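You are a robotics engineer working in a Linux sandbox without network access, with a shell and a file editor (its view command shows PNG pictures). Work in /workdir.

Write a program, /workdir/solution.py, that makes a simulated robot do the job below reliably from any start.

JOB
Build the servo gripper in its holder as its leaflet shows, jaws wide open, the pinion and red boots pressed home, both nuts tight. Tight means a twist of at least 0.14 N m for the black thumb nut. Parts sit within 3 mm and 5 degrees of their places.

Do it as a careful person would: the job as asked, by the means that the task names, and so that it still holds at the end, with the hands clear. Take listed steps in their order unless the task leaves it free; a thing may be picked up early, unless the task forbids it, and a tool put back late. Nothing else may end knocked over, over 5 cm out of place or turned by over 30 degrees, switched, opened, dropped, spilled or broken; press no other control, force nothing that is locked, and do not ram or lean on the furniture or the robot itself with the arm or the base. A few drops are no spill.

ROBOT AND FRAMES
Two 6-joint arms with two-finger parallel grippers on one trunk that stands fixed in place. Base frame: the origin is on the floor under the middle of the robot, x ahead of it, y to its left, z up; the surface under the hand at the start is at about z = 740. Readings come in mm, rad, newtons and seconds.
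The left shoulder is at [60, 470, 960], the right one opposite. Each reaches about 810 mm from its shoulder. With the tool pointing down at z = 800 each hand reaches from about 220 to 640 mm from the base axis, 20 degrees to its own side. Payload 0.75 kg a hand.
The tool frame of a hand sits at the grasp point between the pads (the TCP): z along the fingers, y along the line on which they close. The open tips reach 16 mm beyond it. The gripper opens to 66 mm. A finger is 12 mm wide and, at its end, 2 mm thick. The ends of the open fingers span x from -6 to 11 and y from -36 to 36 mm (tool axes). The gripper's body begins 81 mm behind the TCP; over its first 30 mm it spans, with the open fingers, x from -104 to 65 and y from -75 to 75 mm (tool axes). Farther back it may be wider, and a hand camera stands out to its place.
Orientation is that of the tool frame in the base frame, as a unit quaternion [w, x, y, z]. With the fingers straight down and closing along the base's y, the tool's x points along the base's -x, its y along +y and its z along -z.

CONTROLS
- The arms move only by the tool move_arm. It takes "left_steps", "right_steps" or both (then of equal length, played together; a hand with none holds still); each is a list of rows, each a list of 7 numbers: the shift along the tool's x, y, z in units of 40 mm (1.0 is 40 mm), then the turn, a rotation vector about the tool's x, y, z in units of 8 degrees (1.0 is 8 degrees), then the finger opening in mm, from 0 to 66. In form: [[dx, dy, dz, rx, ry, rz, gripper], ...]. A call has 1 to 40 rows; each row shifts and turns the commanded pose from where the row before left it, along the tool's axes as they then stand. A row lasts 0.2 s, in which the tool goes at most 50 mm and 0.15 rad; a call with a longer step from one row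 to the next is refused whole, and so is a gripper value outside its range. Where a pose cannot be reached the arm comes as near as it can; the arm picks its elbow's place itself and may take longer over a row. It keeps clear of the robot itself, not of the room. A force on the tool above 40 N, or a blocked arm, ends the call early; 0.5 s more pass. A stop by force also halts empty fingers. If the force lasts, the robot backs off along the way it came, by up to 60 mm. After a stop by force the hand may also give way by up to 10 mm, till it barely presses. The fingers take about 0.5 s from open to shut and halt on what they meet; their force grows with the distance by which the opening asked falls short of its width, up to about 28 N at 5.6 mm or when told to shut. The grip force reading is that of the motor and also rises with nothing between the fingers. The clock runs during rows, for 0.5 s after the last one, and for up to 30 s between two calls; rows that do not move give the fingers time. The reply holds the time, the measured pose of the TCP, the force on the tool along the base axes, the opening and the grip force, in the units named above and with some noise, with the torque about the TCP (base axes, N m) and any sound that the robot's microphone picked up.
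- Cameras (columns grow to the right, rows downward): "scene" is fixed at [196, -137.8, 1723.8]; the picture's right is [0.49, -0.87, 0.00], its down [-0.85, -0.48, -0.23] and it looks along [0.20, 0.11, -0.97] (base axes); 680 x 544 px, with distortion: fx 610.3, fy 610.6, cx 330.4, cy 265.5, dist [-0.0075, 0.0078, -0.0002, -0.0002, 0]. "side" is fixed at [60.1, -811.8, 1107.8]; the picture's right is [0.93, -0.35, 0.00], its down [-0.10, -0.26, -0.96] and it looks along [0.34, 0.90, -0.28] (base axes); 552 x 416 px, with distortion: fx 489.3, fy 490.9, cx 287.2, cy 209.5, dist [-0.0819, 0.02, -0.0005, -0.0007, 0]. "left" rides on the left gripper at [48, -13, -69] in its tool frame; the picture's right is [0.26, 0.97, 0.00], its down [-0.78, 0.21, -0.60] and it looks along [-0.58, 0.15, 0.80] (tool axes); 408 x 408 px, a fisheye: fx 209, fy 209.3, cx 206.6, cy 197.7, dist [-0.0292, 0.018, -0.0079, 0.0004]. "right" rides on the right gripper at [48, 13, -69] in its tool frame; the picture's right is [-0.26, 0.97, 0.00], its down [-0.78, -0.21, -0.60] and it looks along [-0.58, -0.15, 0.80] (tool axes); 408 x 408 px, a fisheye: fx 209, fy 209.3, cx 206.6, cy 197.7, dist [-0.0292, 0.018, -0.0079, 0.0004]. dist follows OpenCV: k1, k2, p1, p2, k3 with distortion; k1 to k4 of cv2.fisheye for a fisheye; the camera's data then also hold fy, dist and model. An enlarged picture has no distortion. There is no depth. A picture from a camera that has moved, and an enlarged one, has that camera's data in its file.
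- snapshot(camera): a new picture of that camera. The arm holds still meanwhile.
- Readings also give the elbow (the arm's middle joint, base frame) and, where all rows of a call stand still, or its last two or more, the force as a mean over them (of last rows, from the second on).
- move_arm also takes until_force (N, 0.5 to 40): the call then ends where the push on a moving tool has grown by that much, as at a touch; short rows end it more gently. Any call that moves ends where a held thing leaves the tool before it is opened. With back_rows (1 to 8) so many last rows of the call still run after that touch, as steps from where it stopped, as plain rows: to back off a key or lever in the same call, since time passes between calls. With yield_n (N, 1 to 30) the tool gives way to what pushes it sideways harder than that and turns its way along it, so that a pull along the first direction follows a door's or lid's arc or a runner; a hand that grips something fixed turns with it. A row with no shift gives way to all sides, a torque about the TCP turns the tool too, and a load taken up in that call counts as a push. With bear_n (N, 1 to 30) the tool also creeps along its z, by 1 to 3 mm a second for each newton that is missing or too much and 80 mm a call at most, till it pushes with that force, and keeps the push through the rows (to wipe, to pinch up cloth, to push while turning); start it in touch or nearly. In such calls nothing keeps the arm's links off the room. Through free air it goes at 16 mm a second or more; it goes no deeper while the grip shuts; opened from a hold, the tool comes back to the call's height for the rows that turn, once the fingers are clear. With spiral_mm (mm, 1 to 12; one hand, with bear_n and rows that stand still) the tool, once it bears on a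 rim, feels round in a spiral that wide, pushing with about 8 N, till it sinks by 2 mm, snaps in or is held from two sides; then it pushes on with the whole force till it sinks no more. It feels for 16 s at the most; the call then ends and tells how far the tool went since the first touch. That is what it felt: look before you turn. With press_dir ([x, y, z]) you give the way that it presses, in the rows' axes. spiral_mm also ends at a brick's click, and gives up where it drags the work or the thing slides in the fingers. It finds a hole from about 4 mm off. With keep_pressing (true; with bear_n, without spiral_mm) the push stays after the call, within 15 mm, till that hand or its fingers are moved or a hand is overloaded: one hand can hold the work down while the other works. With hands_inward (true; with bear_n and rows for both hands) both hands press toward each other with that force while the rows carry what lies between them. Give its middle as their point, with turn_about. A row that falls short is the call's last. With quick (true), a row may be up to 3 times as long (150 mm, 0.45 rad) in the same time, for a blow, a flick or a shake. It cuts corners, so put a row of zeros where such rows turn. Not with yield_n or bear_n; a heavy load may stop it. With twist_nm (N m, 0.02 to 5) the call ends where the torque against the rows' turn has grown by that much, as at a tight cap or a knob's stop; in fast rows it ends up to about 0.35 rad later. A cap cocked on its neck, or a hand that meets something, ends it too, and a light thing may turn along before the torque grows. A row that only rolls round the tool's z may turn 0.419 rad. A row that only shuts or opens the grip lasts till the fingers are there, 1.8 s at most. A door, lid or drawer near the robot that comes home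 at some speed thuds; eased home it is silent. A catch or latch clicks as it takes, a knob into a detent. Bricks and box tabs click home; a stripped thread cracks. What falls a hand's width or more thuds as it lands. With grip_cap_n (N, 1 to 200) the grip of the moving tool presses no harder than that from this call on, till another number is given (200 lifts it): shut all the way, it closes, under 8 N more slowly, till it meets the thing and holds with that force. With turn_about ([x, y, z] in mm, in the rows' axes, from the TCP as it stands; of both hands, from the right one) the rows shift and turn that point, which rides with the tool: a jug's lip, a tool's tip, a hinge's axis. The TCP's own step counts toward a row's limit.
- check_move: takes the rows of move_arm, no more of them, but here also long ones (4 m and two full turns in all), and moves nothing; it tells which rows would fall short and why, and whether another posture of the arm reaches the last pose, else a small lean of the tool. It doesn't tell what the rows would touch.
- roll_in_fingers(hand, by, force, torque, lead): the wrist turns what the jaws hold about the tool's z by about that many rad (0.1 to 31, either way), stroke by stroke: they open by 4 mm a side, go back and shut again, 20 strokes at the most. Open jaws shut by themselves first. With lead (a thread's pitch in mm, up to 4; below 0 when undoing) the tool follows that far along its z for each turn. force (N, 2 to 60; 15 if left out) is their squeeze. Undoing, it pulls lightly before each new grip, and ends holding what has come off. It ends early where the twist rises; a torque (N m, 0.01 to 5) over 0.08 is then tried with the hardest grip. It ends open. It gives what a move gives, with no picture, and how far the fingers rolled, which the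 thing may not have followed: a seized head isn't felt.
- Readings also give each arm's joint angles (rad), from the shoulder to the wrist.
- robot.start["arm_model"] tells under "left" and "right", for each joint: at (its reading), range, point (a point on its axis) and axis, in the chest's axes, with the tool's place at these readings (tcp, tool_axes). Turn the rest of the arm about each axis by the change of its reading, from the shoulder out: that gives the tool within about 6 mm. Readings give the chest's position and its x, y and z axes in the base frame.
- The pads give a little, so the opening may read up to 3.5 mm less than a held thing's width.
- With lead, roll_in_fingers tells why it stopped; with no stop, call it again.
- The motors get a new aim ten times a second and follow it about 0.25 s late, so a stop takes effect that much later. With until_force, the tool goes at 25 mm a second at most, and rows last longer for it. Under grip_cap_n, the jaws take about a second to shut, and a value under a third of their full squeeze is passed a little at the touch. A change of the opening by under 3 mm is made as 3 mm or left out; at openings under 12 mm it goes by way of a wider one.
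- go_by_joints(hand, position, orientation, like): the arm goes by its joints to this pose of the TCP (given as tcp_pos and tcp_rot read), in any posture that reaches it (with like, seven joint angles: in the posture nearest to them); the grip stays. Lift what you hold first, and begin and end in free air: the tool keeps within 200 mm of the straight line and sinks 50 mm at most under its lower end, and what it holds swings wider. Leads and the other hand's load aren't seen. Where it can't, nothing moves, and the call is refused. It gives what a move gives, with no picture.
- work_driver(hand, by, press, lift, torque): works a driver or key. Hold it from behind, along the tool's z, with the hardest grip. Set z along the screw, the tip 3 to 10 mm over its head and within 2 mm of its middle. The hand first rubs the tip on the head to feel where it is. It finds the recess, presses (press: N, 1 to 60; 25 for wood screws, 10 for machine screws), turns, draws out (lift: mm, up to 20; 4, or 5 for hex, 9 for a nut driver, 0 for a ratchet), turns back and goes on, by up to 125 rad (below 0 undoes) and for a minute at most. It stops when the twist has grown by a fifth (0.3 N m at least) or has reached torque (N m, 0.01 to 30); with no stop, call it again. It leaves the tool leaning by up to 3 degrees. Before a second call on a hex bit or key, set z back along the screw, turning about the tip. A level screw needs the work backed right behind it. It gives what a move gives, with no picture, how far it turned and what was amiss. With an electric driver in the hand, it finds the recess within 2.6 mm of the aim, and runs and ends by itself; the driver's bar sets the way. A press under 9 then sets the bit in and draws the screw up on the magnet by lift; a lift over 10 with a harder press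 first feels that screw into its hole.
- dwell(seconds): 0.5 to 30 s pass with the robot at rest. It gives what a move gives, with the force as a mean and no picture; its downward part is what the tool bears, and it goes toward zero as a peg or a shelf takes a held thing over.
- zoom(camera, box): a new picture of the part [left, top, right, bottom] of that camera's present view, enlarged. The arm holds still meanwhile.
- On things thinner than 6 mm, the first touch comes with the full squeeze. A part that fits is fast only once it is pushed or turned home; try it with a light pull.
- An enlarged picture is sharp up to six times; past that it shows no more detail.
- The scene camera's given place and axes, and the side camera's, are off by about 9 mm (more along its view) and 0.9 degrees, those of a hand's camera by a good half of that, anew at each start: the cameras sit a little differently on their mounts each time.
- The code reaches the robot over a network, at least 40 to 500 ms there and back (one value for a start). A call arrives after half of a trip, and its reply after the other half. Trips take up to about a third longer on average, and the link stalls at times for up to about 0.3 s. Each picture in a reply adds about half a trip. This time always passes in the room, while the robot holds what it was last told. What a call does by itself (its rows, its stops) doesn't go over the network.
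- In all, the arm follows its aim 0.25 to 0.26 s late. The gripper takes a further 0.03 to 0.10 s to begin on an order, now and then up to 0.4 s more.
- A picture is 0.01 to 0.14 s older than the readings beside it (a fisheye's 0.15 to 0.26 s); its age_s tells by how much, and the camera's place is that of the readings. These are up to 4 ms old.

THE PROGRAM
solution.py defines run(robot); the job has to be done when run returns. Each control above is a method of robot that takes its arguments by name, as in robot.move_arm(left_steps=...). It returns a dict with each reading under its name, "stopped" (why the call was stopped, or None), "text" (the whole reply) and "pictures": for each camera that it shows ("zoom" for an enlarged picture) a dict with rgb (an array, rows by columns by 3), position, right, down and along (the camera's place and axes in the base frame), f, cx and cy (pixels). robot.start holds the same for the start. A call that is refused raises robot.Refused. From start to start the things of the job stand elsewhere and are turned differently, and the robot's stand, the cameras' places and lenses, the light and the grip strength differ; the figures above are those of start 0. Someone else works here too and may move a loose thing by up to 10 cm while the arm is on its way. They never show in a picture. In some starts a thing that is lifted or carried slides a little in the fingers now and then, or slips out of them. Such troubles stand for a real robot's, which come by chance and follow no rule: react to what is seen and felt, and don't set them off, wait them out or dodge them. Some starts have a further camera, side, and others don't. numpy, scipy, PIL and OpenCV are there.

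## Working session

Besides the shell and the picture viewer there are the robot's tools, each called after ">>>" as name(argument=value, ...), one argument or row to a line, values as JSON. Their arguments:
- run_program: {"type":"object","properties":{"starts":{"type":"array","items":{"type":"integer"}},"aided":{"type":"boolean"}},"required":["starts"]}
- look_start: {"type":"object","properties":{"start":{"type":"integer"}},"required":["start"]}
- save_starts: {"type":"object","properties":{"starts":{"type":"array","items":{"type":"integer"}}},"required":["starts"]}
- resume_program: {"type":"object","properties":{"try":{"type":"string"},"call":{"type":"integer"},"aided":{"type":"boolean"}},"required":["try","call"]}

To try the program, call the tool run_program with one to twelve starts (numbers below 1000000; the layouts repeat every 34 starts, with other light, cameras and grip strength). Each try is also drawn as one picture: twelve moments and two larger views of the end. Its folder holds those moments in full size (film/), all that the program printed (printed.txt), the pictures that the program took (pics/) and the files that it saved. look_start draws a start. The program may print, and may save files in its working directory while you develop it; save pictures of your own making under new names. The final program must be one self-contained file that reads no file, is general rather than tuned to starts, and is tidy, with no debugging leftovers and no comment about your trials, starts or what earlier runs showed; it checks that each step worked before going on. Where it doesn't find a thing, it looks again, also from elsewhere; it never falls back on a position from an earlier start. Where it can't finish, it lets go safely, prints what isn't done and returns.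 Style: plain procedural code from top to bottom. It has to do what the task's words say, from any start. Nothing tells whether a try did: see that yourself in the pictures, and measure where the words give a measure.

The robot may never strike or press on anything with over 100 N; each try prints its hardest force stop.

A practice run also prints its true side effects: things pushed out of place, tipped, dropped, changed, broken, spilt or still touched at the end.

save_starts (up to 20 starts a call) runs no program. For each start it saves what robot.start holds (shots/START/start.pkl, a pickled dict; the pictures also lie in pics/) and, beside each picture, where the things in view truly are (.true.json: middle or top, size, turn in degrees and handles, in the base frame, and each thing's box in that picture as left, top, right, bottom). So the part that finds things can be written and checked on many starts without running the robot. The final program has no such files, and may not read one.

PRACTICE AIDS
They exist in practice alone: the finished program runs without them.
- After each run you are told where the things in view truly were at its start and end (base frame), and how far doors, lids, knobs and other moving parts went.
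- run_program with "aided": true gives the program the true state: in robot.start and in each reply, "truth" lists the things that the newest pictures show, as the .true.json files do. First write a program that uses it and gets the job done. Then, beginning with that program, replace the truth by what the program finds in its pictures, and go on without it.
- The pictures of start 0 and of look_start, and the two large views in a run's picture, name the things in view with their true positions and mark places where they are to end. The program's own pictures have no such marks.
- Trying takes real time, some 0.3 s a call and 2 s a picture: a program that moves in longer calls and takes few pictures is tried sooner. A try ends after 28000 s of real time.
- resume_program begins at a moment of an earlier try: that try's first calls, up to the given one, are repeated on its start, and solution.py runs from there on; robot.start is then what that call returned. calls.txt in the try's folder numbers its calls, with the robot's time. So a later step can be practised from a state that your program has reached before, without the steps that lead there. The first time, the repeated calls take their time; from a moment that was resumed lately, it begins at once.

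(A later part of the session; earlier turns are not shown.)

View /workdir/v/a.png

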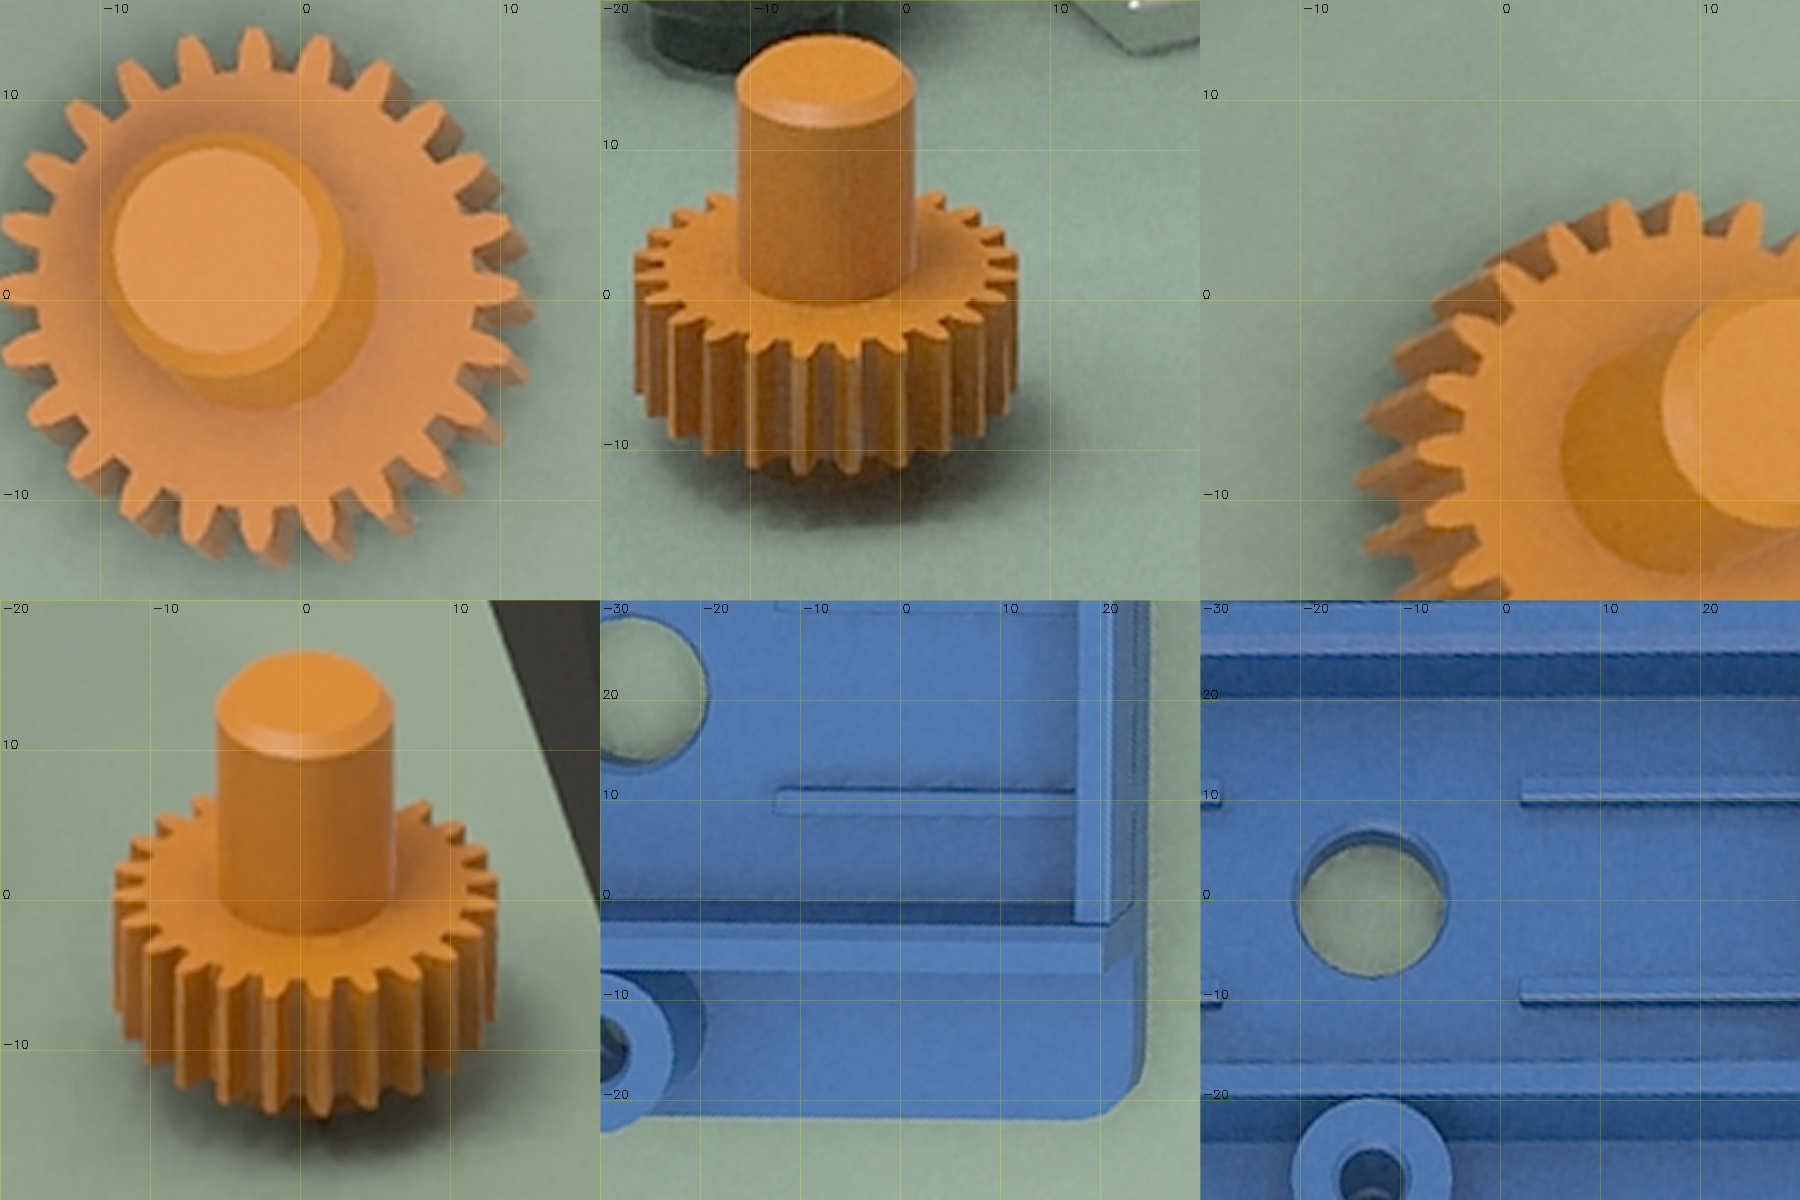

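```bash
cd /workdir && ls -la && ls src runs && wc -l src/* *.py && cat src/a_geometry.py src/b_shapes.py src/d_vision.py
```

```text
total 88
drwxr-xr-x  9 agent agent 4096 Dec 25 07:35 .
drwxr-xr-x 22 root  root  4096 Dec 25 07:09 ..
drwxr-xr-x  2 agent agent 4096 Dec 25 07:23 __pycache__
-rw-r--r--  1 agent agent 1852 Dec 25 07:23 dev0.py
-rw-r--r--  1 agent agent 1732 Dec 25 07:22 kin0.py
-rw-r--r--  1 agent agent  877 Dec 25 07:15 lay.py
-rw-r--r--  1 agent agent 1000 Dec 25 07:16 lay2.py
-rw-r--r--  1 agent agent  969 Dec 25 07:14 lib0.py
-rw-r--r--  1 agent agent 2490 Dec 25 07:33 meas.py
-rw-r--r--  1 agent agent  641 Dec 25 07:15 mont.py
drwxr-xr-x  2 agent agent 4096 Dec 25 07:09 pics
-rw-r--r--  1 agent agent 4454 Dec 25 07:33 pm.py
-rw-r--r--  1 agent agent 1224 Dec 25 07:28 rect.py
drwxr-xr-x 17 agent agent 4096 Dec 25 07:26 runs
drwxr-xr-x 22 agent agent 4096 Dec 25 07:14 shots
-rw-r--r--  1 agent agent  614 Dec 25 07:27 show.py
-rw-r--r--  1 agent agent 2692 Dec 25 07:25 solution.py
drwxr-xr-x  2 agent agent 4096 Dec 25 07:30 src
drwxr-xr-x  3 agent agent 4096 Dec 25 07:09 start0
-rw-r--r--  1 agent agent 1359 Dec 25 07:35 t1.py
drwxr-xr-x  2 agent agent 4096 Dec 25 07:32 v
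runs:
002_start0
003_start0
003_start13
003_start2
003_start6
004_start0
004_start14
004_start2
004_start8
005_start0
005_start2
005_start8
006_start0
006_start14
006_start8

src:
a_geometry.py
b_shapes.py
d_vision.py
   84 src/a_geometry.py
   93 src/b_shapes.py
  196 src/d_vision.py
   36 dev0.py
   34 kin0.py
   10 lay.py
   14 lay2.py
   23 lib0.py
   47 meas.py
   12 mont.py
   64 pm.py
   23 rect.py
   14 show.py
   54 solution.py
   19 t1.py
  723 total
import cv2
import numpy as np
from scipy.spatial import ConvexHull

# ---------------------------------------------------------------------------
# Poses: 4 x 4 matrices, millimetres and radians
# ---------------------------------------------------------------------------

DEG = np.pi / 180
UP = np.array([0.0, 0.0, 1.0])


def unit(v):
    return np.asarray(v, float) / (np.linalg.norm(v, axis=-1, keepdims=True) + 1e-12)


def shift(x, y=None, z=None):
    pose = np.eye(4)
    pose[:3, 3] = x if y is None else (x, y, z)
    return pose


def turn(vector):
    pose = np.eye(4)
    pose[:3, :3] = cv2.Rodrigues(np.asarray(vector, float))[0]
    return pose


def turn_x(angle):
    return turn([angle, 0, 0])


def turn_y(angle):
    return turn([0, angle, 0])


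def turn_z(angle):
    return turn([0, 0, angle])


def inverse(pose):
    result = np.eye(4)
    result[:3, :3] = pose[:3, :3].T
    result[:3, 3] = -pose[:3, :3].T @ pose[:3, 3]
    return result


def apply(pose, points):
    return np.asarray(points, float) @ pose[:3, :3].T + pose[:3, 3]


def from_six(six):
    """Pose from a shift and a rotation vector."""
    return shift(six[:3]) @ turn(six[3:])


def to_six(pose):
    rot = pose[:3, :3]
    axis = np.array([rot[2, 1] - rot[1, 2], rot[0, 2] - rot[2, 0], rot[1, 0] - rot[0, 1]]) / 2
    sine, cosine = np.linalg.norm(axis), (np.trace(rot) - 1) / 2
    if cosine < -0.99:
        vector = cv2.Rodrigues(np.ascontiguousarray(rot))[0].ravel()
    else:
        vector = axis * (np.arctan2(sine, cosine) / sine if sine > 1e-9 else 1.0)
    return np.concatenate([pose[:3, 3], vector])


def yaw_of(pose):
    return np.arctan2(pose[1, 0] - pose[0, 1], pose[0, 0] + pose[1, 1])


def tilt_of(pose):
    return np.arccos(np.clip(pose[2, 2], -1, 1))


def wrap(angle, period=2 * np.pi):
    return (angle + period / 2) % period - period / 2


def spread(mm, degrees):
    """Six standard deviations from one or three of each kind."""
    return np.concatenate([np.ones(3) * mm, np.ones(3) * degrees * DEG])


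# ---------------------------------------------------------------------------
# Shapes: convex solids (what they hide and hit) and their edges (what is seen)
# ---------------------------------------------------------------------------

EDGE_STEP = 1.5


def hull_planes(corners):
    """Faces [nx, ny, nz, d] of the convex hull; inside is n.p + d < 0."""
    planes = ConvexHull(corners).equations
    return planes[np.unique(planes.round(4), axis=0, return_index=True)[1]]


def segment(a, b):
    """Samples [point, direction] along a straight edge."""
    a, b = np.asarray(a, float), np.asarray(b, float)
    count = max(1, int(round(np.linalg.norm(b - a) / EDGE_STEP)))
    points = a + (np.arange(count)[:, None] + 0.5) / count * (b - a)
    return np.hstack([points, np.tile(unit(b - a), (count, 1))])


def outline(polygon, z):
    return np.vstack([segment([*a, z], [*b, z]) for a, b in zip(polygon, np.roll(polygon, -1, 0))])


def circle(x, y, radius, z):
    count = max(12, int(2 * np.pi * radius / EDGE_STEP))
    a = np.arange(count) * 2 * np.pi / count
    return np.column_stack([x + radius * np.cos(a), y + radius * np.sin(a), 0 * a + z,
                            -np.sin(a), np.cos(a), 0 * a])


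def rectangle(x0, x1, y0, y1):
    return np.array([[x0, y0], [x1, y0], [x1, y1], [x0, y1]], float)


def raised(polygon, z0, z1):
    return np.array([[x, y, z] for z in (z0, z1) for x, y in polygon])


def block(x0, x1, y0, y1, z0, z1):
    polygon = rectangle(x0, x1, y0, y1)
    edges = [outline(polygon, z0), outline(polygon, z1)]
    edges += [segment([x, y, z0], [x, y, z1]) for x, y in polygon]
    return {"corners": raised(polygon, z0, z1), "edges": np.vstack(edges)}


def rounded_slab(half_x, half_y, radius, z0, z1):
    polygon = []
    for quarter, (sx, sy) in enumerate([(1, 1), (-1, 1), (-1, -1), (1, -1)]):
        for a in (quarter + np.linspace(0, 1, 4)) * np.pi / 2:
            polygon.append([sx * (half_x - radius) + radius * np.cos(a),
                            sy * (half_y - radius) + radius * np.sin(a)])
    polygon = np.array(polygon)
    return {"corners": raised(polygon, z0, z1),
            "edges": np.vstack([outline(polygon, z0), outline(polygon, z1)])}


def cylinder(x, y, radius, z0, z1, rims=(0, 1)):
    a = np.arange(16) * np.pi / 8
    polygon = np.column_stack([x + radius * np.cos(a), y + radius * np.sin(a)])
    edges = [np.zeros((0, 6))] + [circle(x, y, radius, (z0, z1)[rim]) for rim in rims]
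    return {"corners": raised(polygon, z0, z1), "edges": np.vstack(edges),
            "round": (x, y, radius, z0, z1)}


def depth_outside(solids, points):
    """How far each point lies outside the nearest solid (below zero: inside)."""
    planes, starts = solids
    distance = points @ planes[:, :3].T + planes[:, 3]
    return np.maximum.reduceat(distance, starts, axis=1).min(axis=1)


def join_solids(plane_sets):
    starts = np.cumsum([0] + [len(planes) for planes in plane_sets[:-1]])
    return np.vstack(plane_sets), starts


def make_shape(pieces, marks=(), hidden=()):
    """Union of pieces. Marks are further edges; hidden pieces have no edges."""
    solids = join_solids([hull_planes(piece["corners"]) for piece in [*pieces, *hidden]])
    edges = np.vstack([piece["edges"] for piece in pieces])
    first = unit(np.cross(edges[:, 3:], [0.31, 0.17, 0.93]))
    second = np.cross(edges[:, 3:], first)
    filled = sum(depth_outside(solids, edges[:, :3] + 0.4 * (np.cos(a) * first + np.sin(a) * second)) < 0
                 for a in (np.arange(24) + 0.37) * np.pi / 12)
    edges = edges[(np.abs(filled - 12) > 2) & (filled < 22)]
    corners = np.vstack([piece["corners"] for piece in [*pieces, *hidden]])
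    return {"solids": solids, "edges": np.vstack([edges, *marks]), "corners": corners,
            "pieces": [piece["corners"] for piece in [*pieces, *hidden]],
            "rounds": [piece["round"] for piece in pieces if "round" in piece]}


# ---------------------------------------------------------------------------
# Finding a known shape in a picture. A body is a pair (shape, pose).
# ---------------------------------------------------------------------------

def make_view(picture):
    """An enlarged picture with its camera and its colour gradients."""
    pose = np.eye(4)
    axes = np.column_stack([picture["right"], picture["down"], picture["along"]])
    left, _, right = np.linalg.svd(axes)
    pose[:3, :3], pose[:3, 3] = left @ right, picture["position"]
    rgb = cv2.GaussianBlur(np.asarray(picture["rgb"], np.float32), (0, 0), 0.8)
    red, green, blue = np.moveaxis(rgb, 2, 0)
    tones = np.dstack([(red + green + blue) / 3, (red - green) * 0.9, (red + green - 2 * blue) * 0.5])
    level = cv2.GaussianBlur(tones[..., 0], (0, 0), 7)[..., None] + 25
    gradients = np.dstack([cv2.Sobel(tones, cv2.CV_32F, 1, 0), cv2.Sobel(tones, cv2.CV_32F, 0, 1)]) / (8 * level)
    grain = float(np.median(np.linalg.norm(gradients[::3, ::3], axis=2)))
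    return {"rgb": rgb, "gradients": gradients, "faint": 0.003 + 1.5 * grain,
            "pose": pose, "f": picture["f"], "centre": np.array([picture["cx"], picture["cy"]]),
            "size": np.array(rgb.shape[1::-1])}


def project(view, points):
    """Pixels of points that are given in the camera's frame."""
    return points[..., :2] / np.maximum(points[..., 2:], 1e-3) * view["f"] + view["centre"]


def sample(image, pixels):
    pixels = np.asarray(pixels, np.float32)
    flat = pixels.reshape(-1, 2)
    padded = np.vstack([flat, np.zeros((-len(flat) % 256 + 256, 2), np.float32)]).reshape(-1, 256, 2)
    values = cv2.remap(image, padded, None, cv2.INTER_LINEAR, borderMode=cv2.BORDER_REPLICATE)
    return values.reshape(-1, *image.shape[2:])[:len(flat)].reshape(*pixels.shape[:-1], *image.shape[2:])


def in_picture(view, points, margin=3):
    pixels = project(view, points)
    return (points[:, 2] > 10) & np.all((pixels > margin) & (pixels < view["size"] - 1 - margin), axis=1)


def blocked(bodies, points, grow=-0.2):
    """Whether the bodies stand between the camera and each point (all in the camera's frame)."""
    result = np.zeros(len(points), bool)
    for shape, pose in bodies:
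        planes, starts = shape["solids"]
        normals = planes[:, :3] @ pose[:3, :3].T
        at_camera = planes[:, 3] - normals @ pose[:3, 3] - grow
        rate = points @ normals.T
        rate[np.abs(rate) < 1e-9] = 1e-9
        crossing = -at_camera / rate
        enter = np.maximum.reduceat(np.where(rate < 0, crossing, 0), starts, axis=1)
        leave = np.minimum.reduceat(np.where(rate > 0, crossing, 1), starts, axis=1)
        result |= np.any(np.maximum(enter, 0) < np.minimum(leave, 1), axis=1)
    return result


def seen_edges(view, bodies, screens=(), most=600):
    """Edge samples of the bodies that nothing hides, in the camera's frame."""
    edges = []
    for shape, pose in bodies:
        eye = inverse(pose)[:3, 3]
        own = [shape["edges"]]
        for x, y, radius, z0, z1 in shape["rounds"]:
            away = np.hypot(eye[0] - x, eye[1] - y)
            if away > 1.2 * radius:
                for side in (-1, 1):
                    a = np.arctan2(eye[1] - y, eye[0] - x) + side * np.arccos(radius / away)
                    foot = [x + radius * np.cos(a), y + radius * np.sin(a)]
                    own.append(segment([*foot, z0], [*foot, z1]))
        own = np.vstack(own)
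        edges.append(np.hstack([apply(pose, own[:, :3]), own[:, 3:] @ pose[:3, :3].T]))
    edges = np.vstack(edges)
    edges = edges[in_picture(view, edges[:, :3])]
    edges = edges[np.linalg.norm(np.cross(unit(edges[:, :3]), edges[:, 3:]), axis=1) > 0.25]
    edges = edges[::1 + len(edges) // (3 * most)]
    edges = edges[~blocked(bodies, edges[:, :3])]
    edges = edges[~blocked(screens, edges[:, :3], grow=0.6)]
    return edges[::1 + len(edges) // (2 * most)]


def edge_pixels(view, edges):
    """Where the edge samples lie in the picture, and their normals there."""
    pixels = project(view, edges[:, :3])
    along = unit(project(view, edges[:, :3] + 0.1 * edges[:, 3:]) - pixels)
    return pixels, along[:, ::-1] * [1, -1]


def edge_strength(view, pixels, normals):
    """Change of colour across the normals, and the part of it that runs the wrong way."""
    gradient = np.concatenate([sample(view["gradients"][..., :3], pixels),
                               sample(view["gradients"][..., 3:], pixels)], axis=-1)
    nx, ny = normals[..., :1], normals[..., 1:]
    across = np.linalg.norm(gradient[..., :3] * nx + gradient[..., 3:] * ny, axis=-1)
    along = np.linalg.norm(gradient[..., :3] * ny - gradient[..., 3:] * nx, axis=-1)
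    return across, along


def match_edges(view, pixels, normals, reach):
    """For each sample the offset to the likeliest edge along its normal, and its merit."""
    offsets = np.arange(-24, 25) * max(0.5, reach / 20)
    offsets = offsets[np.abs(offsets) <= reach + 1]
    across, along = edge_strength(view, pixels[:, None] + offsets[:, None] * normals[:, None], normals[:, None])
    clear = np.maximum(across - 1.3 * along, 0)
    merit = clear ** 2 / (clear ** 2 + view["faint"] ** 2) * (0.75 + 0.25 * clear / (clear + 8 * view["faint"]))
    merit[:, 1:-1] *= (across[:, 1:-1] >= across[:, :-2]) & (across[:, 1:-1] >= across[:, 2:])
    merit[:, [0, -1]] = 0
    best = np.clip(np.argmax(merit * np.exp(-(offsets / reach) ** 2), axis=1), 1, len(offsets) - 2)
    rows = np.arange(len(pixels))
    before, at, after = (across[rows, best + k] for k in (-1, 0, 1))
    fine = np.clip((before - after) / (2 * np.minimum(before - 2 * at + after, -1e-9)), -0.5, 0.5)
    return offsets[best] + fine * (offsets[1] - offsets[0]), merit[rows, best]


def pixel_slopes(view, points, normals, pivot):
    """How far samples move along their normals for small shifts and turns about the pivot."""
    depth = points[:, 2:]
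    pull = np.hstack([normals, -np.sum(normals * points[:, :2], axis=1, keepdims=True) / depth]) * view["f"] / depth
    return np.hstack([pull @ pivot[:3, :3], np.cross(points - pivot[:3, 3], pull) @ pivot[:3, :3]])


def fit_edges(view, bodies, pivot, sigma, screens=(), start=None, reaches=(9, 6, 4, 3, 2, 2)):
    """Move the bodies as one, about the pivot, till their edges lie on the picture's.

    All poses are in the camera's frame. sigma tells how far the true place may be from the given
    one along the pivot's axes. Gives the motion, the share of edges found, and the uncertainty.
    """
    motion = np.eye(4) if start is None else start
    result = {"motion": motion, "found": 0.0, "count": 0, "sigma": sigma, "information": np.zeros((6, 6))}
    for reach in reaches:
        edges = seen_edges(view, [(shape, motion @ pose) for shape, pose in bodies], screens)
        if len(edges) < 12:
            return dict(result, found=0.0)
        pixels, normals = edge_pixels(view, edges)
        offset, merit = match_edges(view, pixels, normals, reach)
        slopes = pixel_slopes(view, edges[:, :3], normals, motion @ pivot)
        so_far = to_six(inverse(pivot) @ motion @ pivot)
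        worth = min(1.0, 40 / len(edges)) / max(0.5, reach / 5) ** 2
        step = np.zeros(6)
        for width in (1.2, 0.8, 0.6, 0.5):
            left_over = (offset - slopes @ step) / max(width * reach, 1.2)
            weight = worth * merit * np.maximum(1 - left_over ** 2, 0) ** 2
            information = slopes.T @ (slopes * weight[:, None])
            total = information + np.diag(sigma ** -2.0)
            step = np.linalg.solve(total, slopes.T @ (weight * offset) - so_far / sigma ** 2)
        motion = motion @ pivot @ from_six(step) @ inverse(pivot)
        near = np.exp(-((offset - slopes @ step) / 1.3) ** 2)
        result = {"motion": motion, "found": float(np.mean(merit * near)), "count": len(edges),
                  "sigma": np.sqrt(np.diag(np.linalg.inv(total))), "information": information}
    return result


def direction_maps(view, coarse):
    """For eight edge directions, how well an edge near each pixel agrees (every coarse-th pixel)."""
    if ("maps", coarse) not in view:
        gx, gy = view["gradients"][..., :3], view["gradients"][..., 3:]
        xx, xy, yy = (gx * gx).sum(2), (gx * gy).sum(2), (gy * gy).sum(2)
        maps = []
        for a in np.arange(8) * np.pi / 8:
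            across = xx * np.cos(a) ** 2 + xy * np.sin(2 * a) + yy * np.sin(a) ** 2
            clear = np.maximum(across - 4 * (xx + yy - across), 0).astype(np.float32)
            merit = cv2.dilate(clear / (clear + (2 * view["faint"]) ** 2), np.ones((coarse | 1, coarse | 1)))
            maps.append(cv2.GaussianBlur(merit, (0, 0), 0.6 * coarse)[::coarse, ::coarse])
        view["maps", coarse] = np.array(maps, np.float32)
    return view["maps", coarse]


def best_shift(view, pixels, normals, radius, coarse=3):
    """The shift in the picture, within the radius, that puts the most samples on edges."""
    span = int(radius / coarse) + 1
    maps = np.pad(direction_maps(view, coarse), ((0, 0), (span, span + 1), (span, span + 1)))
    bins = np.round(np.arctan2(normals[:, 1], normals[:, 0]) * 8 / np.pi).astype(int) % 8
    score = np.zeros((2 * span + 1, 2 * span + 1), np.float32)
    for (column, row), which in zip(np.round(pixels / coarse).astype(int), bins):
        score += maps[which, row:row + 2 * span + 1, column:column + 2 * span + 1]
    steps = np.arange(-span, span + 1)
    score *= (1 - 0.12 * (steps[:, None] ** 2 + steps ** 2) / span ** 2) / len(pixels)
    row, column = np.unravel_index(np.argmax(score), score.shape)
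    return np.array([steps[column], steps[row]]) * coarse, float(score[row, column])


def locate(view, bodies, pivot, sigma, screens=(), starts=None, radius=0.0, keep=3):
    """Like fit_edges, from several starting motions, each first slid by up to radius mm."""
    trials = []
    for start in starts or [np.eye(4)]:
        edges = seen_edges(view, [(shape, start @ pose) for shape, pose in bodies], screens, most=150)
        if len(edges) < 12:
            continue
        middle = np.median(edges[:, :3], axis=0)
        moved, score = best_shift(view, *edge_pixels(view, edges), radius * view["f"] / middle[2])
        target = unit(middle + [*(moved * middle[2] / view["f"]), 0]) * np.linalg.norm(middle)
        trials.append((score, shift(target - middle) @ start))
    trials.sort(key=lambda trial: -trial[0])
    fits = [fit_edges(view, bodies, pivot, sigma, screens, start) for _, start in trials[:keep]]
    fits.append(fit_edges(view, bodies, pivot, sigma, screens, (starts or [None])[0]))
    return max(fits, key=lambda fit: fit["found"] * min(1.0, fit["count"] / 40))
```

```bash
cd /workdir && cat lib0.py kin0.py dev0.py show.py mont.py pm.py; cat solution.py
```

```text
import numpy as np, cv2, pickle, time
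from scipy.spatial.transform import Rotation as Rot

def quat_R(q):
    return Rot.from_quat([q[1], q[2], q[3], q[0]]).as_matrix()
def R_quat(R):
    x, y, z, w = Rot.from_matrix(R).as_quat()
    return [w, x, y, z]
def Rz(d): return Rot.from_euler('z', d, degrees=True).as_matrix()
def Ry(d): return Rot.from_euler('y', d, degrees=True).as_matrix()
def Rx(d): return Rot.from_euler('x', d, degrees=True).as_matrix()
DOWN = np.diag([-1., 1., -1.])
def rows_between(p0, R0, p1, R1, grip, step=40., turn=8., n=None):
    rv = Rot.from_matrix(R0.T @ R1).as_rotvec()
    if n is None:
        n = max(1, int(np.ceil(max(np.linalg.norm(p1 - p0) / step, np.degrees(np.linalg.norm(rv)) / turn))))
    rows = []
    R = R0
    for i in range(n):
        d = R.T @ (p1 - p0) / n / 40
        rows.append([*map(float, d), *map(float, np.degrees(rv) / n / 8), float(grip)])
        R = R @ Rot.from_rotvec(rv / n).as_matrix()
    return rows
import numpy as np
from lib0 import *
def poe(am, q, chest):
    R=np.eye(3); t=np.zeros(3)
    for p,a,q0,qi in zip(am['point'],am['axis'],am['at'],q):
        a=np.array(a); 
        if np.linalg.norm(a)<.5: continue
        Ri=Rot.from_rotvec(a/np.linalg.norm(a)*(qi-q0)).as_matrix()
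        p=np.array(p); t=t+R@(p-Ri@p); R=R@Ri
    return R@np.array(am['tcp'])+t+chest, R@np.array(am['tool_axes']).T
L1,L2,L3,BEND=305.9,300.0,199.7,0.196
def rz(a): c,s=np.cos(a),np.sin(a); return np.array([[c,-s,0],[s,c,0],[0,0,1.]])
def ry(a): c,s=np.cos(a),np.sin(a); return np.array([[c,0,s],[0,1.,0],[-s,0,c]])
def fk(S,sg,q):
    R=rz(sg*q[0]); e=S+R@ry(q[1]+BEND)@[0,0,L1]
    R=R@ry(q[1]+q[2]); w=e+R[:,2]*L2
    R=R@rz(sg*q[3])@ry(q[4])@rz(sg*q[5])
    return w+R[:,2]*L3,R
def ik(S,sg,p,R):
    w=p-R[:,2]*L3-S; d=np.linalg.norm(w)
    if d>L1+L2-1: return None
    a=np.arctan2(w[1],w[0]); el=np.arctan2(np.hypot(w[0],w[1]),w[2])
    u=el-np.arccos((L1*L1+d*d-L2*L2)/(2*L1*d)); f=el+np.arccos((L2*L2+d*d-L1*L1)/(2*L2*d))
    M=(rz(a)@ry(f)).T@R
    return np.array([sg*a,u-BEND,f-u+BEND,sg*np.arctan2(M[1,2],M[0,2]),np.arccos(M[2,2]),sg*np.arctan2(M[2,1],-M[2,0])])
if __name__=='__main__':
  import pickle
  for s in range(5):
    d=pickle.load(open(f'shots/{s}/start.pkl','rb'))
    for h,sg in(('left',-1),('right',1)):
        am=d['arm_model'][h]; S=np.array(am['point'][1])
        q=np.delete(am['at'],2)
        p,R=fk(S,sg,q); print(np.round(p-am['tcp'],2), np.abs(R-np.array(am['tool_axes']).T).max().round(4), np.round(ik(S,sg,p,R)-q,5))
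        q7=np.array(am['at'])+np.array([.3,.2,0,-.3,.7,-.4,1.]); p2,R2=poe(am,q7,np.zeros(3)); p,R=fk(S,sg,np.delete(q7,2)); print('   ',np.round(p-p2,2),np.abs(R-R2).max().round(4))
import sys; sys.path.insert(0,'/workdir')
from kin0 import *
SG={'left':-1,'right':1}
SH={'left':np.array([60,470,960.]),'right':np.array([60,-470,960.])}
LIM=np.array([[-3.05,3.05],[-1.81,1.22],[.035,3.1],[-3.05,3.05],[-1.83,2.19],[-3.05,3.05]])
class Rec:
    def __init__(s,robot):
        s.r=robot; s.log=[('start',{},robot.start,0)]; s.last=robot.start; s.f=open('log.txt','w')
        s.q={h:np.delete(robot.start[h+'_joint angles'],2) for h in SG}
        s.g={h:66 for h in SG}
    def p(s,*a): print(*a,file=s.f,flush=True)
    def call(s,name,tag='',**kw):
        t=time.time(); r=getattr(s.r,name)(**kw); s.log.append((name,dict(kw,tag=tag),r,time.time()-t))
        if 'time' in r: s.last=r
        s.p(len(s.log)-1,name,tag,'%.1f s'%(time.time()-t),r.get('time'),r['stopped'])
        return r
    def save(s): pickle.dump(s.log,open('rec.pkl','wb'))
    def ok(s,h,p,R):
        q=ik(SH[h],SG[h],np.array(p,float),R)
        return q is not None and q[2]>.5 and q[4]>.25 and np.all(q>LIM[:,0]+.1) and np.all(q<LIM[:,1]-.1) and abs(q[3])<1.7
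    def go(s,h,p,R,g=None,hold=1):
        if g is not None: s.g[h]=g
        q1=ik(SH[h],SG[h],np.array(p,float),R); q0=s.q[h]
        pa,Ra=fk(SH[h],SG[h],q0)
        for n in range(1,200):
            P=[fk(SH[h],SG[h],q0+(q1-q0)*k/n) for k in range(n+1)]
            rows=[rows_between(*a,*b,s.g[h],n=1)[0] for a,b in zip(P,P[1:])]
            A=np.array(rows)
            if np.linalg.norm(A[:,:3],axis=1).max()<1.1 and np.linalg.norm(A[:,3:6],axis=1).max()<1.03: break
        rows+=[[0,0,0,0,0,0,s.g[h]]]*hold
        for i in range(0,len(rows),40): r=s.call('move_arm',**{h+'_steps':rows[i:i+40]})
        s.q[h]=q1
        return r
def pose(az,lean,flip=False):
    return Rz(az)@Ry(-lean)@DOWN@Rz(180 if flip else 0)
CAM={'left':np.array([48,-13,-69.]),'right':np.array([48,13,-69.])}
import pickle,sys,cv2,re
from mont import mont
def pics(run,pat):
    L=pickle.load(open(f'runs/{run}/rec.pkl','rb'))
    out=[]
    for i,(n,kw,r,t) in enumerate(L):
        if n in('zoom','snapshot') and re.search(pat,kw['tag']+' '+kw['camera']): out.append((i,kw,list(r['pictures'].values())[0]))
    return out
if __name__=='__main__':
    ims=[]
    for run in sys.argv[1].split(','):
      for i,kw,p in pics(run,sys.argv[2]):
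        im=p['rgb'][...,::-1].copy(); cv2.putText(im,f'{i} {kw["tag"][:30]}',(3,14),0,.45,(255,255,255),1); ims.append(im)
    mont(ims,int(sys.argv[3]),'v/a.png',int(sys.argv[4]))
import sys, cv2, numpy as np
def mont(ims, cols, out, w=None):
    ims=[cv2.imread(i) if isinstance(i,str) else i for i in ims]
    if w: ims=[cv2.resize(i,(w,int(round(i.shape[0]*w/i.shape[1]))),interpolation=cv2.INTER_AREA if w<i.shape[1] else cv2.INTER_CUBIC) for i in ims]
    H=max(i.shape[0] for i in ims); W=max(i.shape[1] for i in ims)
    rows=(len(ims)+cols-1)//cols
    o=np.zeros((rows*H,cols*W,3),np.uint8)
    for k,i in enumerate(ims):
        o[k//cols*H:k//cols*H+i.shape[0],k%cols*W:k%cols*W+i.shape[1]]=i
    cv2.imwrite(out,o)
if __name__=='__main__':
    mont(sys.argv[4:],int(sys.argv[2]),sys.argv[1],int(sys.argv[3]))
# parametric models for measuring
import numpy as np
for f in ('a_geometry','b_shapes','d_vision'): exec(open(f'/workdir/src/{f}.py').read())
P0=dict(
 housing=dict(h=42.,ri=27.,zr=45.,zf=33.,sy=33.,sr=3.,zs=73.,ho=48.,hi=43.3,zh=18.,fx=57.5,zl=3.,px0=-10.4,px1=30.4,py=10.4,pc=1.5,scx=53.,scy=36.,scr=3.6,fy=47.5),
 plate=dict(hx=50.,hy=42.,cr=6.,t=4.,r0=20.5,r1=24.5,rx=50.,zr=11.5,e0=46.5,ze=10.,by=33.,br=8.,bh=3.6,zb=12.,ch=7.5,ry=10.,rw=1.2,rx0=15.,rz=5.5,rc=1.5),
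 cover=dict(hx=18.,hy=42.,cr=7.,t=8.,by=33.,bh=3.5,ch=6.5),
 servo=dict(hx=20.,hy=10.,z=36.,tx=27.,ty=9.,t0=26.5,t1=29.,sx=-10.,sr=2.9,zs=42.,hr=1.8,hhx=24.2,hhy=5.),
 rack=dict(L=56.,px=6.,py=8.,pz=50.,y0=11.7,y1=20.1,bz=7.7,c=1.5,c2=1.2,gz=2.5),
 pinion=dict(r=11.2,z0=4.,z1=12.5,hr=5.3,hz=25.,c=.8,c2=.8,rr=9.8,rt=11.7,w0=.95,w1=.35),
 nut=dict(r=10.7,z0=6.,z1=16.,cr=6.5,c=1.,c2=1.),
 boot=dict(hx=9.5,hy=11.5,z=24.,ix=7.7,iy=9.6,zl=20.5),
)
def build(n,p):
    g=type('o',(),p)
    if n=='housing':
        ps=[block(-g.h,g.h,-g.h,g.h,4,g.zf)]
        mk=[outline(rectangle(g.px0,g.px1,-g.py,g.py),g.zf+.01)] if 0 else []
        ps=[block(-g.h,g.px0,-g.h,g.h,4,g.zf),block(g.px1,g.h,-g.h,g.h,4,g.zf),block(-g.h,g.h,g.py,g.h,4,g.zf),block(-g.h,g.h,-g.h,-g.py,4,g.zf)]
        for s in(-1,1):
            ps+=[block(-g.h,g.h,*sorted([s*g.ri,s*g.h]),g.zf,g.zr),cylinder(0,s*g.sy,g.sr,g.zr,g.zs,rims=()),
                 block(-g.ho,g.ho,*sorted([s*g.hi,s*g.ho]),0,g.zh),block(*sorted([s*g.hi,s*g.ho]),-g.ho,g.ho,0,g.zh),
                 block(*sorted([s*g.ho,s*g.fx]),-g.fy,g.fy,0,g.zl)]
            mk+=[circle(s*g.scx,t*g.scy,g.scr,g.zl+.3) for t in(-1,1)]+[circle(0,s*g.sy,g.sr-.3,g.zs)]
        return make_shape(ps,mk)
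    if n=='plate':
        ps=[rounded_slab(g.hx,g.hy,g.cr,0,g.t)]; mk=[circle(0,0,g.ch,g.t)]
        for s in(-1,1):
            ps+=[block(-g.rx,g.rx,*sorted([s*g.r0,s*g.r1]),g.t,g.zr),block(*sorted([s*g.e0,s*g.rx]),-g.r0,g.r0,g.t,g.ze),cylinder(0,s*g.by,g.br,g.t,g.zb)]
            ps+=[block(*sorted([t*g.rx0,t*g.e0]),s*g.ry-g.rw,s*g.ry+g.rw,g.t,g.rz) for t in(-1,1)]
            mk+=[circle(0,s*g.by,g.bh,g.zb)]
        return make_shape(ps,mk)
    if n=='cover':
        return make_shape([rounded_slab(g.hx,g.hy,g.cr,0,g.t)],[circle(0,0,g.ch,g.t)]+[circle(0,s*g.by,g.bh,g.t) for s in(-1,1)])
    if n=='servo':
        return make_shape([block(-g.hx,g.hx,-g.hy,g.hy,0,g.z),block(-g.tx,g.tx,-g.ty,g.ty,g.t0,g.t1),cylinder(g.sx,0,g.sr,g.z+1,g.zs,rims=(1,))],[circle(s*g.hhx,t*g.hhy,g.hr,g.t1) for s in(-1,1) for t in(-1,1)])
    if n=='rack':
        return make_shape([block(-g.px,g.px,-g.py,g.py,0,g.pz-g.c),block(-g.L,g.px,g.y0,g.y1,0,g.bz),block(-g.px,g.px,g.py,g.y0,g.gz,g.bz)],[outline(rectangle(g.c2-g.px,g.px-g.c2,g.c2-g.py,g.py-g.c2),g.pz)])
    if n=='pinion':
        mk=[]
        for k in range(24):
            for s in(-1,1):
                a=k*np.pi/12
                p0=np.array([g.rr*np.cos(a+s*g.w0/g.rr),g.rr*np.sin(a+s*g.w0/g.rr)]); p1=np.array([g.rt*np.cos(a+s*g.w1/g.rt),g.rt*np.sin(a+s*g.w1/g.rt)])
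                mk+=[segment([*p0,g.z1],[*p1,g.z1])]
            mk+=[segment([g.rt*np.cos(a),g.rt*np.sin(a),g.z0],[g.rt*np.cos(a),g.rt*np.sin(a),g.z1])[::2]] if 0 else []
        return make_shape([cylinder(0,0,g.r,g.z0,g.z1,rims=(0,)),cylinder(0,0,g.hr,g.z1,g.hz-g.c)],mk+[circle(0,0,g.hr-g.c2,g.hz)])
    if n=='nut':
        return make_shape([cylinder(0,0,g.r,g.z0,g.z1-g.c),cylinder(0,0,g.cr,0,g.z0)],[circle(0,0,g.r-g.c2,g.z1)])
    if n=='boot':
        return make_shape([block(-g.hx,g.hx,-g.hy,g.hy,0,g.z)],[outline(rectangle(-g.ix,g.ix,-g.iy,g.iy),0),outline(rectangle(-g.hx,g.hx,-g.hy,g.hy),g.zl)])
NAMES={'gripper housing':'housing','guide plate':'plate','gripper cover':'cover','gripper servo':'servo','rack jaw':'rack','pinion':'pinion','black thumb nut':'nut','finger boot':'boot'}
def true_pose(n,ce,yaw):
    T=shift(ce[0],ce[1],740)@turn_z(yaw*DEG)
    if n=='rack': T=T@shift(25.5,-6.4,0)
    if n=='boot': T=T@shift(0,0,9.5)@turn_y(-np.pi/2)@shift(0,0,-12)
    return T
def draw(view,bodies,screens=(),scale=1,col=(255,255,0),im=None):
    if im is None: im=cv2.resize((255*(view['rgb'][...,::-1]/255)**.75).astype(np.uint8),None,fx=scale,fy=scale,interpolation=cv2.INTER_CUBIC)
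    e=seen_edges(view,bodies,screens,most=3000)
    if len(e):
        px,n=edge_pixels(view,e)
        for u in px: cv2.circle(im,tuple(int(x) for x in np.round(((u+.5)*scale-.5)*16)),10,col,-1,cv2.LINE_AA,4)
    return im
import sys; sys.path.insert(0,'/workdir')
from dev0 import *
def run(robot):
    d=Rec(robot)
    try: body(d)
    finally: d.save()
def box(c,p,rad):
    v=np.array(p)-c['position']; z=v@c['along']; u=np.array([v@c['right'],v@c['down']])/z*c['f']+[c['cx'],c['cy']]; w=rad/z*c['f']
    hh,ww=c['rgb'].shape[:2]
    return [int(max(0,u[0]-w)),int(max(0,u[1]-w)),int(min(ww,u[0]+w)),int(min(hh,u[1]+w))]
def body(d):
    park={'left':[300,400,1050],'right':[300,-480,1050]}
    for h in SG: d.go(h,park[h],DOWN)
    r=d.call('snapshot',camera='scene')
    T={(t['name'],tuple(t['centre'])):t for t in r['truth']+d.r.start['truth'] if t['name'].startswith(('gripper','guide','rack','pinion','finger','black'))}
    T=list(T.values())
    sc=r['pictures']['scene']; sd=d.r.start['pictures']['side']
    for t in T:
        tag='%s|%s|%s'%(t['name'],t['centre'],t['yaw'])
        for cn,c in (('scene',sc),('side',sd)):
            try: d.call('zoom',tag=tag,camera=cn,box=box(c,t['centre'],max(45,max(t['size'])*.9)))
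            except Exception as e: d.p(e)
    for h in SG:
        for t in sorted(T,key=lambda t:t['centre'][1]):
            P=np.array(t['centre'])
            if np.linalg.norm(P-SH[h])>min(np.linalg.norm(P-SH[g]) for g in SG): continue
            a0=np.degrees(np.arctan2(*(P-SH[h])[1::-1]))
            tag='%s|%s|%s'%(t['name'],t['centre'],t['yaw'])
            for da,ln in ((-35,0),(35,20)):
                for lean in range(ln,50,5):
                    R=pose(a0+da,lean)
                    view=R@np.array([-.35,-.1*SG[h],.93]); view/=np.linalg.norm(view)
                    p=P-view*170-R@CAM[h]; 
                    if p[2]<845: p=p-view*(845-p[2])/-view[2]
                    if d.ok(h,p,R): break
                else: continue
                r=d.go(h,p,R,hold=1)
                w=60 if max(t['size'])<45 else 100
                d.call('zoom',tag=tag,camera=h,box=[206-w,145-w,206+w,145+w])
        d.go(h,park[h],DOWN,g=66)
    h='right' if sd['position'][1]<0 else 'left'
    p=np.array([300,-300*SG[h],920.])
    v=p-sd['position']; a=np.degrees(np.arctan2(v[1],v[0]))
    for da in (0,-90*SG[h],-180*SG[h]):
        for g in (66,0):
            d.go(h,p,pose(a+da,0),g=g,hold=4)
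            d.call('zoom',tag='grip %d %d'%(da,g),camera='side',box=box(sd,p+[0,0,60],120))
            d.call('zoom',tag='tip %d %d'%(da,g),camera='side',box=box(sd,p+[0,0,10],55))
    for h in SG:
        d.go(h,[350,-120*SG[h],880],pose(0,-20),g=66)
        for g in (66,55,44,33,22,11,0):
            d.go(h,[350,-120*SG[h],880],pose(0,-20),g=g,hold=3)
            d.call('zoom',tag='open %s %d'%(h,g),camera=h,box=[90,90,320,320])
        d.go(h,park[h],DOWN,g=66)
```

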